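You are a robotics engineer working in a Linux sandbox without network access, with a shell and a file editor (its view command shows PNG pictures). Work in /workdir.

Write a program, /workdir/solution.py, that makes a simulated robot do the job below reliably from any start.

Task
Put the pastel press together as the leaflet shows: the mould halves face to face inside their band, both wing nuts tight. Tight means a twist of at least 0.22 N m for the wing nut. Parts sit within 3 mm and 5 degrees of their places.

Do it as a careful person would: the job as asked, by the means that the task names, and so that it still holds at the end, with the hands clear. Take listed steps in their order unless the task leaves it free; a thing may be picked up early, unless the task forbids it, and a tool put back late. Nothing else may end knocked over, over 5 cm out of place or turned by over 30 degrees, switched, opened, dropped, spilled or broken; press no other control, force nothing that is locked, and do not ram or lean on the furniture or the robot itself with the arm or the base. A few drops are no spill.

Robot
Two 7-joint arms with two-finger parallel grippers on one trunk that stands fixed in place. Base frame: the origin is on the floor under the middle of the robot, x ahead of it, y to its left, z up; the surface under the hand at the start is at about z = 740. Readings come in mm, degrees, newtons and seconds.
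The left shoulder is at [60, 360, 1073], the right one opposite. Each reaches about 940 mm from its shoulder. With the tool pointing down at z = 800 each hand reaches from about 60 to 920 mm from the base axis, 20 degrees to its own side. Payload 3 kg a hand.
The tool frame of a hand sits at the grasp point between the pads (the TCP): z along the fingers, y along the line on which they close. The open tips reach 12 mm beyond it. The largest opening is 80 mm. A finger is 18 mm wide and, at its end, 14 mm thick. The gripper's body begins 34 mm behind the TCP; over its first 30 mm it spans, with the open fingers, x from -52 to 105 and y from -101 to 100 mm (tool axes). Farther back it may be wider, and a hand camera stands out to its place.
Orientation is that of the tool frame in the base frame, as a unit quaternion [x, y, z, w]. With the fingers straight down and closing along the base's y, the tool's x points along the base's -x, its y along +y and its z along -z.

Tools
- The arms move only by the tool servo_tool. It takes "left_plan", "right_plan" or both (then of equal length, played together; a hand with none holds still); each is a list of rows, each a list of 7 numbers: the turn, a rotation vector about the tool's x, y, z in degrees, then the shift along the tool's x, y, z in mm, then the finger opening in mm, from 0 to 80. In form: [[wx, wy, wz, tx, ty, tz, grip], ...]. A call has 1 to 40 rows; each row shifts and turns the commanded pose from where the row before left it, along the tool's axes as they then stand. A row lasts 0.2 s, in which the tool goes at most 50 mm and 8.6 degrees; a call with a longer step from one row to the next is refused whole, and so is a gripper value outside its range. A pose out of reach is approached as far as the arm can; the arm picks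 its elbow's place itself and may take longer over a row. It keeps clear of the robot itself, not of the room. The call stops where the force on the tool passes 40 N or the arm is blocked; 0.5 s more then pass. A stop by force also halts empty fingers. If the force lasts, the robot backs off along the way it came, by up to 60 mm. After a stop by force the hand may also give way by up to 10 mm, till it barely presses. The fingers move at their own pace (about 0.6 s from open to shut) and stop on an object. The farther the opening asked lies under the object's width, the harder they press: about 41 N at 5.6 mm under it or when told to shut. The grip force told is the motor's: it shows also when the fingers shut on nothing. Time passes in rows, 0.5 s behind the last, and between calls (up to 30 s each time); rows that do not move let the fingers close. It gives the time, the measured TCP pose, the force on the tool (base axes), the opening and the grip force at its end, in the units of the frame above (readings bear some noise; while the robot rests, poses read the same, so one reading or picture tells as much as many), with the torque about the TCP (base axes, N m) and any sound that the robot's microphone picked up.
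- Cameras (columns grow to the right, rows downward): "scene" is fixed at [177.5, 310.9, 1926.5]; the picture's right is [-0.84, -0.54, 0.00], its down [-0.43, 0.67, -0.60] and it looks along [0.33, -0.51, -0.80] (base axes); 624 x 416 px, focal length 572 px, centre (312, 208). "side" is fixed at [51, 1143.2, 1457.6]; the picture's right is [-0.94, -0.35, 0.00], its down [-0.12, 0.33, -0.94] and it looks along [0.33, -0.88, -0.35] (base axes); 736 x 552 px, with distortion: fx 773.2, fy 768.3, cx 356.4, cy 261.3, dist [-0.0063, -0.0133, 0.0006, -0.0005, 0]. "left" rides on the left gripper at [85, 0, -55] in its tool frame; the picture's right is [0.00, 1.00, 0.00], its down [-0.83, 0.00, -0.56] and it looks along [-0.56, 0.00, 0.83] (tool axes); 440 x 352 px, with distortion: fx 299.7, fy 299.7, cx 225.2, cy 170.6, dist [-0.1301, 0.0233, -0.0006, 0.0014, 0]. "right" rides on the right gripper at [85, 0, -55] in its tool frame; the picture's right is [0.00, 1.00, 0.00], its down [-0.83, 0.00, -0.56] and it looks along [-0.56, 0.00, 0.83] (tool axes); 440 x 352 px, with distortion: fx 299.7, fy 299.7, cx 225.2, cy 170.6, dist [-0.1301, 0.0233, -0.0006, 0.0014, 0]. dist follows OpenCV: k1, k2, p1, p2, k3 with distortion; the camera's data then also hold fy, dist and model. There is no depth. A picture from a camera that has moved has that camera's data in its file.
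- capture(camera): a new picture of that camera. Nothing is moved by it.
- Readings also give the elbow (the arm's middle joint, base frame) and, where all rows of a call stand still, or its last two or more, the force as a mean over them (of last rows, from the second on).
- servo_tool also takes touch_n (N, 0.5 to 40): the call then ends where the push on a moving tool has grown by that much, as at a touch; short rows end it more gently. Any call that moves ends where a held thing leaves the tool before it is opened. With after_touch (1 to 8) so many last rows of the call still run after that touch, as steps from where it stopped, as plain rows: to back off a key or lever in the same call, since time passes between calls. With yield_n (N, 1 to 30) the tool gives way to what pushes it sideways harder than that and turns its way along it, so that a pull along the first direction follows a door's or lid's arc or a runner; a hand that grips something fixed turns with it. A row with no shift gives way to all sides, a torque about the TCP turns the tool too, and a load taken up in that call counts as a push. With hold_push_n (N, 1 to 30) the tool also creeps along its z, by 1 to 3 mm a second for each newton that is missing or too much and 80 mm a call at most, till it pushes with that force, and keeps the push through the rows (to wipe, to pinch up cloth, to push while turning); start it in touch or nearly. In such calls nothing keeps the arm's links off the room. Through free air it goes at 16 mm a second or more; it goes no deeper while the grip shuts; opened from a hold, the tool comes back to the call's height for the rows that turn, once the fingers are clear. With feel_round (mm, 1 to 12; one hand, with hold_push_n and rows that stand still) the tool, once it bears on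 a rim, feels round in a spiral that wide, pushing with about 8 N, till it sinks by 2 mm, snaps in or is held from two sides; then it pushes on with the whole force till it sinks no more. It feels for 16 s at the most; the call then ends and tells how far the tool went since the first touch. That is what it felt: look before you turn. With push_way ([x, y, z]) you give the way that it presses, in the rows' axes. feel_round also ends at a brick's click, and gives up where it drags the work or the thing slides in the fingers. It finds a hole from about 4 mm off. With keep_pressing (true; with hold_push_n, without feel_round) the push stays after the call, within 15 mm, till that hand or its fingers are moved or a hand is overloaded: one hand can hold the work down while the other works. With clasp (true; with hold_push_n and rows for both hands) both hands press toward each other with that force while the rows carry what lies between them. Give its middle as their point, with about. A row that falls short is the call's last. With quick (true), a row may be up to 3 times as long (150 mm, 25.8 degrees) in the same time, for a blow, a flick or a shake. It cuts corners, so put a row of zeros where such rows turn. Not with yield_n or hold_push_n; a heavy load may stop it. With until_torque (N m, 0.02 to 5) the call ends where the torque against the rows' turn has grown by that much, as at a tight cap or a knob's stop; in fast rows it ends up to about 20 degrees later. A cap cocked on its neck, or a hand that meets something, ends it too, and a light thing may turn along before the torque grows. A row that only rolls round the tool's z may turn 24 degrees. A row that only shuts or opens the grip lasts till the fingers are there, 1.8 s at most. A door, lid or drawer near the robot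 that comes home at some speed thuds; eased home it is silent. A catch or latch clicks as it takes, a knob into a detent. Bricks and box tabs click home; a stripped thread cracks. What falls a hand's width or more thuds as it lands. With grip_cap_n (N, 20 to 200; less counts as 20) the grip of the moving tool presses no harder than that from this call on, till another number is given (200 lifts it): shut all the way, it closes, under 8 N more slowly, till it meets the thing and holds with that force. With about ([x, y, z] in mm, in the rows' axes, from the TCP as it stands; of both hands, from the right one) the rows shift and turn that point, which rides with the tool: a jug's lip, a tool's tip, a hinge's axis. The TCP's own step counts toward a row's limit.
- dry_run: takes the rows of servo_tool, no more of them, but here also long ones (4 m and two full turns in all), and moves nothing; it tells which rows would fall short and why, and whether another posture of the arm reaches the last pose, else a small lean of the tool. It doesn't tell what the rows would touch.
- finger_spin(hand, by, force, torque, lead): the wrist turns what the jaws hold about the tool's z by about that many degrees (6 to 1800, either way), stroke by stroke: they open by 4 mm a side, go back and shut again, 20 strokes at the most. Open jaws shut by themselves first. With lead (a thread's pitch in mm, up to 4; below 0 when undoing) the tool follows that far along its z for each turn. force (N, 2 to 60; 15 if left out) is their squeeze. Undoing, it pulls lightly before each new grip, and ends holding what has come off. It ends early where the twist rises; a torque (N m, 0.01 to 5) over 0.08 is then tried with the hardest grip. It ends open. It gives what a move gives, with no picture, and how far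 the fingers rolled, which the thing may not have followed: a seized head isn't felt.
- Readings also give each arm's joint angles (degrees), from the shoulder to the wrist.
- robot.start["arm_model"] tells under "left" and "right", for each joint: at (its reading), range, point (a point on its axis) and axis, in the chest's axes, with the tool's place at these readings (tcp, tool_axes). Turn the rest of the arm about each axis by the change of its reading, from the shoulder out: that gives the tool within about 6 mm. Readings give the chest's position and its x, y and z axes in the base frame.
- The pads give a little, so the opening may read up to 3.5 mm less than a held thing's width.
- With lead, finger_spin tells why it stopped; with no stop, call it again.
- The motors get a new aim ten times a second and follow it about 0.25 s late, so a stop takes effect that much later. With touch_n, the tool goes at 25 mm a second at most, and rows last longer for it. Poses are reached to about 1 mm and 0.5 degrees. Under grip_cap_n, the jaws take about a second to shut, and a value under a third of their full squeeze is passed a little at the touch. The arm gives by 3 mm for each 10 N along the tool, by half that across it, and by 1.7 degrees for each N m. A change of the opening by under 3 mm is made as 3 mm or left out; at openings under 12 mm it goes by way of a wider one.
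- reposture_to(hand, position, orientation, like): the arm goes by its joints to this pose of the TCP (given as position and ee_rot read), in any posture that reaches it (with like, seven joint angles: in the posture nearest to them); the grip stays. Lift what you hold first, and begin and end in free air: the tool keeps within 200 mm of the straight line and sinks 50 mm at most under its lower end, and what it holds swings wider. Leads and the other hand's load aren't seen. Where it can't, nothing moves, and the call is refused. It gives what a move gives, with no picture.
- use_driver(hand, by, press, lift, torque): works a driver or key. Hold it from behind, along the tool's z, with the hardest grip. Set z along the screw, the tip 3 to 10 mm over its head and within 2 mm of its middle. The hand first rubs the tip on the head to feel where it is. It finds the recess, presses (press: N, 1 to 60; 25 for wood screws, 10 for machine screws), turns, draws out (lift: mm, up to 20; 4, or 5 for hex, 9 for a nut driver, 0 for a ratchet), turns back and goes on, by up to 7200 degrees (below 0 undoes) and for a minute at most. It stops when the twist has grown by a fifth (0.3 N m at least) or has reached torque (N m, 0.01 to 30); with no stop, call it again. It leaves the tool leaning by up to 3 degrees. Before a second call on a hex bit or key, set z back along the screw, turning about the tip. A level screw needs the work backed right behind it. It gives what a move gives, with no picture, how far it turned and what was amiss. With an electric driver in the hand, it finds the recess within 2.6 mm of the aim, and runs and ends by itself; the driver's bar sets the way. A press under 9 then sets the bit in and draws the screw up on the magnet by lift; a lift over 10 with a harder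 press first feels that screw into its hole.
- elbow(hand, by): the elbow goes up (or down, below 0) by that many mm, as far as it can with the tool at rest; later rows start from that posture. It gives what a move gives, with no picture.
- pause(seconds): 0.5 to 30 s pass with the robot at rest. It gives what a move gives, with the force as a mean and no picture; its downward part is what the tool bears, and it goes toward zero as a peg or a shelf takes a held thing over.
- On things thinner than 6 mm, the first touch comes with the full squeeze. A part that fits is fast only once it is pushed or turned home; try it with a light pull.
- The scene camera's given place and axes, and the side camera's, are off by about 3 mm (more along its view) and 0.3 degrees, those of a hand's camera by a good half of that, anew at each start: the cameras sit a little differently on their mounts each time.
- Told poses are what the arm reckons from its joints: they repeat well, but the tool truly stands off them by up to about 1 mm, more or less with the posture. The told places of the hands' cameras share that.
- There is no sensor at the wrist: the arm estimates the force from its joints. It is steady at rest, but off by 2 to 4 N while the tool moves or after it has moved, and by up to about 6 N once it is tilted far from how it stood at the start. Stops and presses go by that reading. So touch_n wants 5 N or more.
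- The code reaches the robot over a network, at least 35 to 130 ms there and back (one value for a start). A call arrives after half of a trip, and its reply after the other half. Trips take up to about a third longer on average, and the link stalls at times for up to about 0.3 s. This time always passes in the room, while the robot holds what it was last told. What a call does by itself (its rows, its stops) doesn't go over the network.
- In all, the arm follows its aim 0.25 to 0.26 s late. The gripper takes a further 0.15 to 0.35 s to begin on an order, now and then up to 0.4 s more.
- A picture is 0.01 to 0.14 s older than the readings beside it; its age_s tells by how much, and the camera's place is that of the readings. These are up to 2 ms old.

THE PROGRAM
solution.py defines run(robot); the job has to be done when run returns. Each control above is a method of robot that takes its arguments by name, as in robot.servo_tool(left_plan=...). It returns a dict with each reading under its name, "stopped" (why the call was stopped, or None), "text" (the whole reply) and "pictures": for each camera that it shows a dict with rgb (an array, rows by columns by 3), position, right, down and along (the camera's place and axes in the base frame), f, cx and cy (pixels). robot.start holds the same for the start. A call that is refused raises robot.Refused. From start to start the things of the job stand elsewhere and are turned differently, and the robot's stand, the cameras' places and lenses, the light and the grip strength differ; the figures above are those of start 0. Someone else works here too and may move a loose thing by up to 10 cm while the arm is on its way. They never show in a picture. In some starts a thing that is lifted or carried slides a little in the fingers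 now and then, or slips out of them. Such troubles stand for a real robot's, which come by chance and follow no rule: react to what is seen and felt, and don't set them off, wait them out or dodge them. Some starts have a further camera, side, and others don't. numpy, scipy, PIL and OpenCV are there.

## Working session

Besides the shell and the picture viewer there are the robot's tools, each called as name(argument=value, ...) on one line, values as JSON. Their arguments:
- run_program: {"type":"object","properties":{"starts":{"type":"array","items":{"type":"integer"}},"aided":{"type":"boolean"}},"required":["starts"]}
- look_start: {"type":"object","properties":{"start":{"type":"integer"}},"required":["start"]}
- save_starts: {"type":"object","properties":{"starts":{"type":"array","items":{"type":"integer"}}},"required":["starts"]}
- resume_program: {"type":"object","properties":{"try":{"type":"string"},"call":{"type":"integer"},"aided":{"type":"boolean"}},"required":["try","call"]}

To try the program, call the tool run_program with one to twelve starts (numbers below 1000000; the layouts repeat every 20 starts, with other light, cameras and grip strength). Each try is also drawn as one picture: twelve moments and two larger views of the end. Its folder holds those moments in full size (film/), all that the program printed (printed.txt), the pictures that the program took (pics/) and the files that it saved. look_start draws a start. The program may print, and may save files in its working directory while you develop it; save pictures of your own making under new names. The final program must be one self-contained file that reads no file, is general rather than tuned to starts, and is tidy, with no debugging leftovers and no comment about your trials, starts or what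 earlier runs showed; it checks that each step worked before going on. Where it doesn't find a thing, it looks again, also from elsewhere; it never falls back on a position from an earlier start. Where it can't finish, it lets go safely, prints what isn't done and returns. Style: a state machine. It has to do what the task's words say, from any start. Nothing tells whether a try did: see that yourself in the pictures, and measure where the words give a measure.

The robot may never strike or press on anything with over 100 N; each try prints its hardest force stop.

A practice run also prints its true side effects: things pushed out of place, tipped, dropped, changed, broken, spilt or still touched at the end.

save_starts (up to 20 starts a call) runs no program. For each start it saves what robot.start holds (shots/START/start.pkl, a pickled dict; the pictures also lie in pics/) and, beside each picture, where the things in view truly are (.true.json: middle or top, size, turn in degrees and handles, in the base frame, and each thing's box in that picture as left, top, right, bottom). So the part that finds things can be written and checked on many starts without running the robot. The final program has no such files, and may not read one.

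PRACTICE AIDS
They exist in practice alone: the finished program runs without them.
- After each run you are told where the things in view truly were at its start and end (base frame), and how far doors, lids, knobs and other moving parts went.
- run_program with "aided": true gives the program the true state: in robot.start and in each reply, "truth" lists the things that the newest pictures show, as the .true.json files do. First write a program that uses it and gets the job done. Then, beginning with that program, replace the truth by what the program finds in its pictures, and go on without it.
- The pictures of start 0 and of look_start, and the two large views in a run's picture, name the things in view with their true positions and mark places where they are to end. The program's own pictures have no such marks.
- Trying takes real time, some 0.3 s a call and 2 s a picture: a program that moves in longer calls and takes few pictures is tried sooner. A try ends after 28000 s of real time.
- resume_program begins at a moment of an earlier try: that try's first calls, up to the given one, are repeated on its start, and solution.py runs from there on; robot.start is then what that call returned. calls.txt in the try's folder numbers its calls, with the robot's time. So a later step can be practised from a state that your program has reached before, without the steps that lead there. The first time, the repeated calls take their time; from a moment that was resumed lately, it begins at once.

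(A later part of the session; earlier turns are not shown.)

run_program(starts=[92,93,94,96,97,98])

```text
start 92: the program ran to its end; ended at 1856 s after 754 calls; force stops 0; side effects: none; picture: runs/045_start92/film.png
truly, at the start (base frame, mm): mould half middle [783.0, 166.0, 781.0], turned -23.0 degrees; mould half middle [662.0, 93.0, 781.0], turned -90.0 degrees; steel mould band middle [511.0, 70.0, 760.0], turned -141.0 degrees; red plunger guide middle [588.0, -200.0, 764.0], turned -90.0 degrees; beech plunger middle [770.0, -342.0, 776.0], turned 71.0 degrees; beech plunger middle [786.0, -589.0, 765.0], turned -111.0 degrees; beech plunger middle [570.0, -571.0, 776.0], turned -109.0 degrees; black press bar middle [681.0, -534.0, 758.0], turned -60.0 degrees; wing nut middle [553.0, -372.0, 760.0], turned -171.0 degrees; wing nut middle [495.0, -539.0, 751.0], turned 88.0 degrees; press board middle [673.0, -200.0, 752.0], turned -90.0 degrees; press bed middle [733.0, -200.0, 812.0], turned -90.0 degrees; press leaflet middle [952.0, -342.0, 873.0], turned -90.0 degrees
truly, at the end (base frame, mm): mould half middle [744.0, -200.0, 789.0], turned -90.0 degrees; mould half middle [722.0, -200.0, 789.0], turned 90.0 degrees; steel mould band middle [732.0, -200.0, 794.0], turned -90.0 degrees; red plunger guide middle [733.0, -200.0, 824.0], turned 90.0 degrees; beech plunger middle [733.0, -169.0, 819.0], turned -9.0 degrees; beech plunger middle [733.0, -199.0, 819.0], turned 168.0 degrees; beech plunger middle [733.0, -230.0, 819.0], turned 163.0 degrees; black press bar middle [733.0, -201.0, 852.0], turned 90.0 degrees; wing nut middle [733.0, -270.0, 870.0], turned 156.0 degrees; wing nut middle [733.0, -130.0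, 870.0], turned 154.0 degrees
setback in build_in: the right arm didn't get there: stopped in row 20 (right hand): the held thing left the tool; the commanded pose is now the measured one
mould half is in
mould half is in
band is in
guide is in
plunger is in
plunger is in
plunger is in
bar is in
wing nut is in
setback in set_down: the right arm didn't get there: stopped in row 4 (right hand): the held thing left the tool; the commanded pose is now the measured one
wing nut is in
done

start 93: the program ran to its end; ended at 1490 s after 648 calls; force stops 0; side effects: none; picture: runs/045_start93/film.png
truly, at the start (base frame, mm): mould half middle [771.0, 165.0, 781.0], turned -180.0 degrees; mould half middle [727.0, 91.0, 781.0], turned -63.0 degrees; steel mould band middle [487.0, 60.0, 757.0], turned -19.0 degrees; red plunger guide middle [588.0, -200.0, 764.0], turned -90.0 degrees; beech plunger middle [760.0, -53.0, 776.0], turned 151.0 degrees; beech plunger middle [524.0, -492.0, 776.0], turned 129.0 degrees; beech plunger middle [544.0, -570.0, 776.0], turned 12.0 degrees; black press bar middle [692.0, -494.0, 758.0], turned 101.0 degrees; wing nut middle [499.0, -350.0, 748.0], turned -130.0 degrees; wing nut middle [601.0, -575.0, 760.0], turned 39.0 degrees; blue painting t-shirt middle [953.0, -22.0, 784.0], its own corners (two of the hem, then the upper outer ends) [[1047.0, -14.0, 744.0], [943.0, -40.0, 742.0], [1034.0, 107.0, 752.0], [1022.0, -82.0, 741.0]], the middle of its top edge [843.0, 10.0, 745.0], 12% lying open; press board middle [673.0, -200.0, 752.0], turned -90.0 degrees; press bed middle [733.0, -200.0, 812.0], turned -90.0 degrees
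truly, at the end (base frame, mm): mould half middle [745.0, -200.0, 789.0], turned -90.0 degrees; mould half middle [722.0, -200.0, 789.0], turned 90.0 degrees; steel mould band middle [734.0, -200.0, 794.0], turned 90.0 degrees; red plunger guide middle [733.0, -200.0, 824.0], turned 90.0 degrees; beech plunger middle [733.0, -169.0, 819.0], turned 46.0 degrees; beech plunger middle [734.0, -200.0, 819.0], turned 43.0 degrees; beech plunger middle [734.0, -231.0, 819.0], turned -73.0 degrees; black press bar middle [733.0, -200.0, 852.0], turned -91.0 degrees; wing nut middle [734.0, -130.0, 870.0], turned -3.0 degrees; wing nut middle [733.0, -270.0, 870.0], turned 64.0 degrees
mould half is in
mould half is in
band is in
guide is in
plunger is in
plunger is in
plunger is in
bar is in
wing nut is in
wing nut is in
done

start 94: the program ran to its end; ended at 1822 s after 822 calls; force stops 0; side effects: none; picture: runs/045_start94/film.png
truly, at the start (base frame, mm): mould half middle [792.0, 63.0, 781.0], turned -138.0 degrees; mould half middle [675.0, -4.0, 781.0], turned -147.0 degrees; steel mould band middle [556.0, -4.0, 760.0], turned 26.0 degrees; red plunger guide middle [588.0, -300.0, 764.0], turned -90.0 degrees; beech plunger middle [604.0, -419.0, 776.0], turned -157.0 degrees; beech plunger middle [756.0, -617.0, 776.0], turned -108.0 degrees; beech plunger middle [488.0, -646.0, 751.0], turned 96.0 degrees; black press bar middle [682.0, -686.0, 756.0], turned 168.0 degrees; wing nut middle [523.0, -463.0, 760.0], turned 76.0 degrees; wing nut middle [565.0, -695.0, 749.0], turned -116.0 degrees; press board middle [673.0, -300.0, 752.0], turned -90.0 degrees; press bed middle [733.0, -300.0, 812.0], turned -90.0 degrees
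truly, at the end (base frame, mm): mould half middle [744.0, -300.0, 789.0], turned -90.0 degrees; mould half middle [722.0, -300.0, 789.0], turned 90.0 degrees; steel mould band middle [733.0, -300.0, 794.0], turned 90.0 degrees; red plunger guide middle [734.0, -299.0, 824.0], turned 90.0 degrees; beech plunger middle [734.0, -268.0, 819.0], turned 120.0 degrees; beech plunger middle [733.0, -299.0, 819.0], turned 160.0 degrees; beech plunger middle [733.0, -330.0, 819.0], turned 3.0 degrees; black press bar middle [734.0, -301.0, 852.0], turned 90.0 degrees; wing nut middle [733.0, -230.0, 870.0], turned -11.0 degrees; wing nut middle [733.0, -370.0, 870.0], turned 45.0 degrees; press leaflet middle [941.0, -500.0, 873.0], turned -90.0 degrees
mould half is in
mould half is in
setback in build_in: the right arm didn't get there: stopped in row 4 (right hand): the held thing left the tool; the commanded pose is now the measured one
setback in build_in: the right arm didn't get there: stopped in row 11 (right hand): the held thing left the tool; the commanded pose is now the measured one
setback in pick: the band isn't in the fingers as it should be
band is in
guide is in
plunger is in
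plunger is in
setback in set_down: there is no place to set the plunger down as it is held
setback in set_down: the left arm didn't get there: stopped in row 28 (left hand): the held thing left the tool; the commanded pose is now the measured one
plunger is in
setback in build_in: the right arm didn't get there: stopped in row 22 (right hand): the held thing left the tool; the commanded pose is now the measured one
setback in set_down: the right arm didn't get there: stopped in row 27 (right hand): the held thing left the tool; the commanded pose is now the measured one
bar is in
wing nut is in
wing nut is in
done

start 96: the program ran to its end; ended at 1669 s after 731 calls; force stops 0; side effects: none; picture: runs/045_start96/film.png
truly, at the start (base frame, mm): mould half middle [747.0, 88.0, 781.0], turned -97.0 degrees; mould half middle [627.0, 16.0, 781.0], turned 33.0 degrees; steel mould band middle [493.0, 26.0, 757.0], turned 168.0 degrees; red plunger guide middle [588.0, -250.0, 764.0], turned -90.0 degrees; beech plunger middle [657.0, -342.0, 776.0], turned -97.0 degrees; beech plunger middle [791.0, -627.0, 776.0], turned -5.0 degrees; beech plunger middle [705.0, -624.0, 776.0], turned 36.0 degrees; black press bar middle [683.0, -505.0, 758.0], turned -90.0 degrees; wing nut middle [501.0, -318.0, 749.0], turned -16.0 degrees; wing nut middle [630.0, -568.0, 760.0], turned -88.0 degrees; press board middle [673.0, -250.0, 752.0], turned -90.0 degrees; press bed middle [733.0, -250.0, 812.0], turned -90.0 degrees
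truly, at the end (base frame, mm): mould half middle [745.0, -250.0, 789.0], turned -90.0 degrees; mould half middle [722.0, -250.0, 789.0], turned 90.0 degrees; steel mould band middle [733.0, -250.0, 794.0], turned -90.0 degrees; red plunger guide middle [732.0, -249.0, 824.0], turned 90.0 degrees; beech plunger middle [733.0, -218.0, 819.0], turned 168.0 degrees; beech plunger middle [733.0, -280.0, 819.0], turned -96.0 degrees; beech plunger middle [733.0, -249.0, 819.0], turned -53.0 degrees; black press bar middle [734.0, -250.0, 852.0], turned 90.0 degrees; wing nut middle [733.0, -180.0, 870.0], turned 170.0 degrees; wing nut middle [733.0, -320.0, 870.0], turned 13.0 degrees
mould half is in
mould half is in
band is in
guide is in
setback in build_in: the plunger has slid too far in the fingers
plunger is in
plunger is in
plunger is in
bar is in
setback in pick: the fingers missed the wing nut
setback in build_in: the right arm didn't get there: stopped in row 6 (right hand): the held thing left the tool; the commanded pose is now the measured one
wing nut is in
wing nut is in
done

start 97: the program ran to its end; ended at 1476 s after 617 calls; force stops 0; side effects: none; picture: runs/045_start97/film.png
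truly, at the start (base frame, mm): mould half middle [714.0, 167.0, 781.0], turned 20.0 degrees; mould half middle [718.0, 56.0, 781.0], turned 16.0 degrees; steel mould band middle [499.0, 80.0, 758.0], turned -2.0 degrees; red plunger guide middle [588.0, -200.0, 764.0], turned -90.0 degrees; beech plunger middle [627.0, -319.0, 776.0], turned 49.0 degrees; beech plunger middle [756.0, -590.0, 765.0], turned -162.0 degrees; beech plunger middle [675.0, -529.0, 776.0], turned 15.0 degrees; black press bar middle [512.0, -530.0, 758.0], turned -17.0 degrees; wing nut middle [524.0, -361.0, 760.0], turned -19.0 degrees; wing nut middle [733.0, -521.0, 760.0], turned 69.0 degrees; blue painting t-shirt middle [953.0, -22.0, 784.0], its own corners (two of the hem, then the upper outer ends) [[1047.0, -14.0, 744.0], [943.0, -40.0, 742.0], [1034.0, 107.0, 752.0], [1022.0, -82.0, 741.0]], the middle of its top edge [843.0, 10.0, 745.0], 12% lying open; press board middle [673.0, -200.0, 752.0], turned -90.0 degrees; press bed middle [733.0, -200.0, 812.0], turned -90.0 degrees
truly, at the end (base frame, mm): mould half middle [745.0, -200.0, 789.0], turned -90.0 degrees; mould half middle [723.0, -200.0, 789.0], turned 90.0 degrees; steel mould band middle [734.0, -199.0, 794.0], turned 90.0 degrees; red plunger guide middle [734.0, -199.0, 824.0], turned 89.0 degrees; beech plunger middle [734.0, -168.0, 819.0], turned -35.0 degrees; beech plunger middle [733.0, -230.0, 819.0], turned 102.0 degrees; beech plunger middle [734.0, -199.0, 819.0], turned -73.0 degrees; black press bar middle [733.0, -200.0, 852.0], turned 90.0 degrees; wing nut middle [734.0, -130.0, 870.0], turned -1.0 degrees; wing nut middle [733.0, -270.0, 870.0], turned 108.0 degrees
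mould half is in
mould half is in
band is in
guide is in
plunger is in
plunger is in
plunger is in
bar is in
wing nut is in
wing nut is in
done

start 98: the program ran to its end; ended at 1468 s after 646 calls; force stops 0; side effects: none; picture: runs/045_start98/film.png
truly, at the start (base frame, mm): mould half middle [853.0, -12.0, 781.0], turned 97.0 degrees; mould half middle [748.0, 70.0, 781.0], turned -111.0 degrees; steel mould band middle [555.0, 23.0, 759.0], turned 176.0 degrees; red plunger guide middle [638.0, -250.0, 764.0], turned -90.0 degrees; beech plunger middle [724.0, -381.0, 776.0], turned -155.0 degrees; beech plunger middle [599.0, -527.0, 776.0], turned 43.0 degrees; beech plunger middle [805.0, -599.0, 776.0], turned 150.0 degrees; black press bar middle [730.0, -545.0, 758.0], turned -111.0 degrees; wing nut middle [559.0, -349.0, 750.0], turned 62.0 degrees; wing nut middle [570.0, -598.0, 760.0], turned -151.0 degrees; press board middle [723.0, -250.0, 752.0], turned -90.0 degrees; press bed middle [783.0, -250.0, 812.0], turned -90.0 degrees
truly, at the end (base frame, mm): mould half middle [772.0, -250.0, 789.0], turned 90.0 degrees; mould half middle [794.0, -250.0, 789.0], turned -90.0 degrees; steel mould band middle [783.0, -250.0, 794.0], turned -90.0 degrees; red plunger guide middle [784.0, -250.0, 824.0], turned 90.0 degrees; beech plunger middle [784.0, -218.0, 819.0], turned 114.0 degrees; beech plunger middle [783.0, -249.0, 819.0], turned -47.0 degrees; beech plunger middle [783.0, -280.0, 819.0], turned 57.0 degrees; black press bar middle [782.0, -249.0, 852.0], turned 90.0 degrees; wing nut middle [783.0, -320.0, 870.0], turned -132.0 degrees; wing nut middle [783.0, -180.0, 870.0], turned 0.0 degrees
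mould half is in
mould half is in
band is in
guide is in
plunger is in
plunger is in
plunger is in
bar is in
setback in pick: the fingers met something on their way to the wing nut
setback in pick: the fingers missed the wing nut
wing nut is in
setback in pick: the fingers met something on their way to the wing nut
setback in pick: the wing nut isn't in the fingers as it should be
wing nut is in
done
```

```bash
cd /workdir && cmp solution.py runs/045_start92/solution.py && cmp solution.py runs/044_start86/solution.py && echo same && python3 - <<'EOF'
import cv2,numpy as np
ims=[cv2.resize(cv2.imread(f'runs/044_start88/pics/{n}_right.png'),None,fx=1.5,fy=1.5,interpolation=cv2.INTER_CUBIC) for n in ('175','204','212','723')]
cv2.imwrite('tmp/check88.png',np.vstack([np.hstack(ims[:2]),np.hstack(ims[2:])]))
EOF
grep -n -i -E "trial|start [0-9]|debug|truth|open\(|pickle|TODO|earlier run" solution.py; grep -n "^import\|^from" solution.py
```

```text
same
1284:        trial = bench.resting(shape, axes @ held[:3, :3], apply(bench.bed.pose, -100 * Y)) @ inv(held)
1285:        if axes[2, 2] > -0.5 or clearance(shaft(trial, opening, [graze]), [(GROUND, bench.bed.pose)]) < 1:
8:import copy
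9:import itertools
10:from functools import cache, cached_property
11:from operator import itemgetter
12:from typing import NamedTuple
14:import cv2
15:import numpy as np
16:from scipy.spatial.transform import Rotation
```

View /workdir/tmp/check88.png

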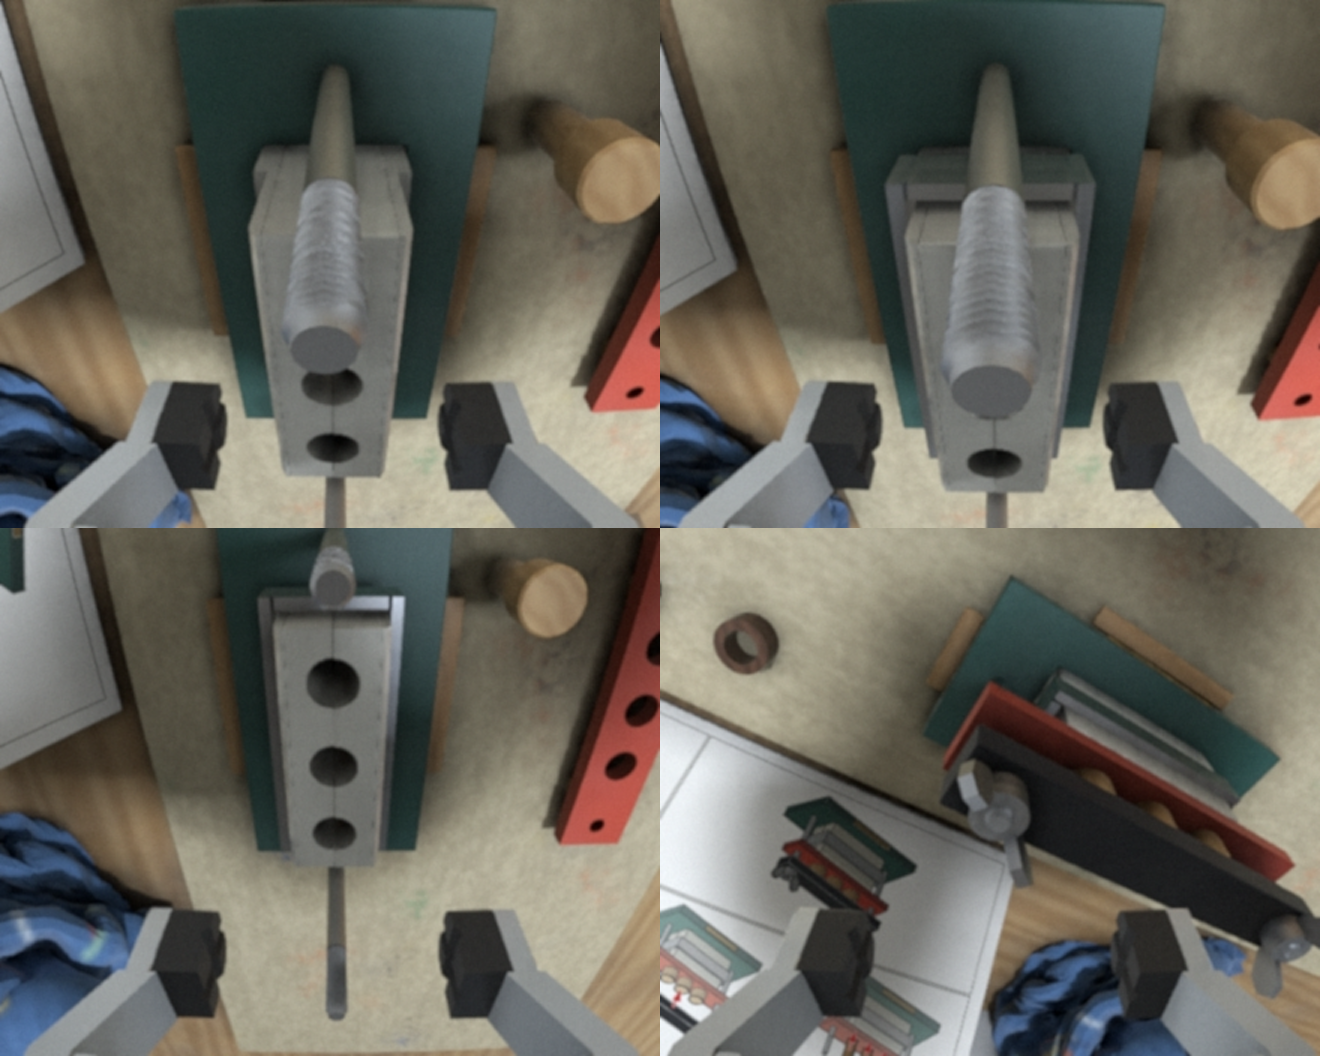

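View /workdir/runs/045_start94/film.png

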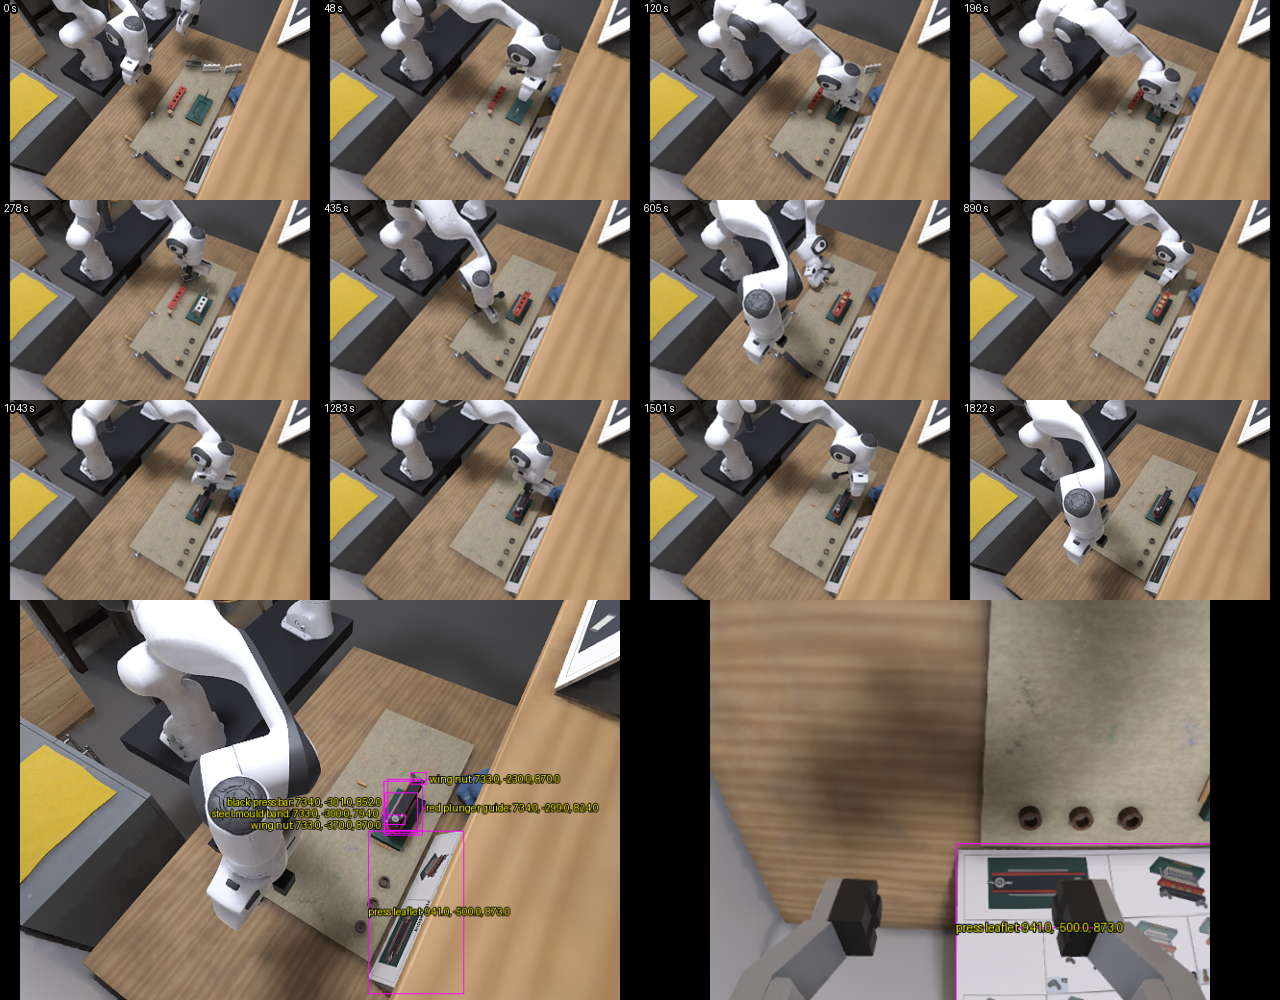

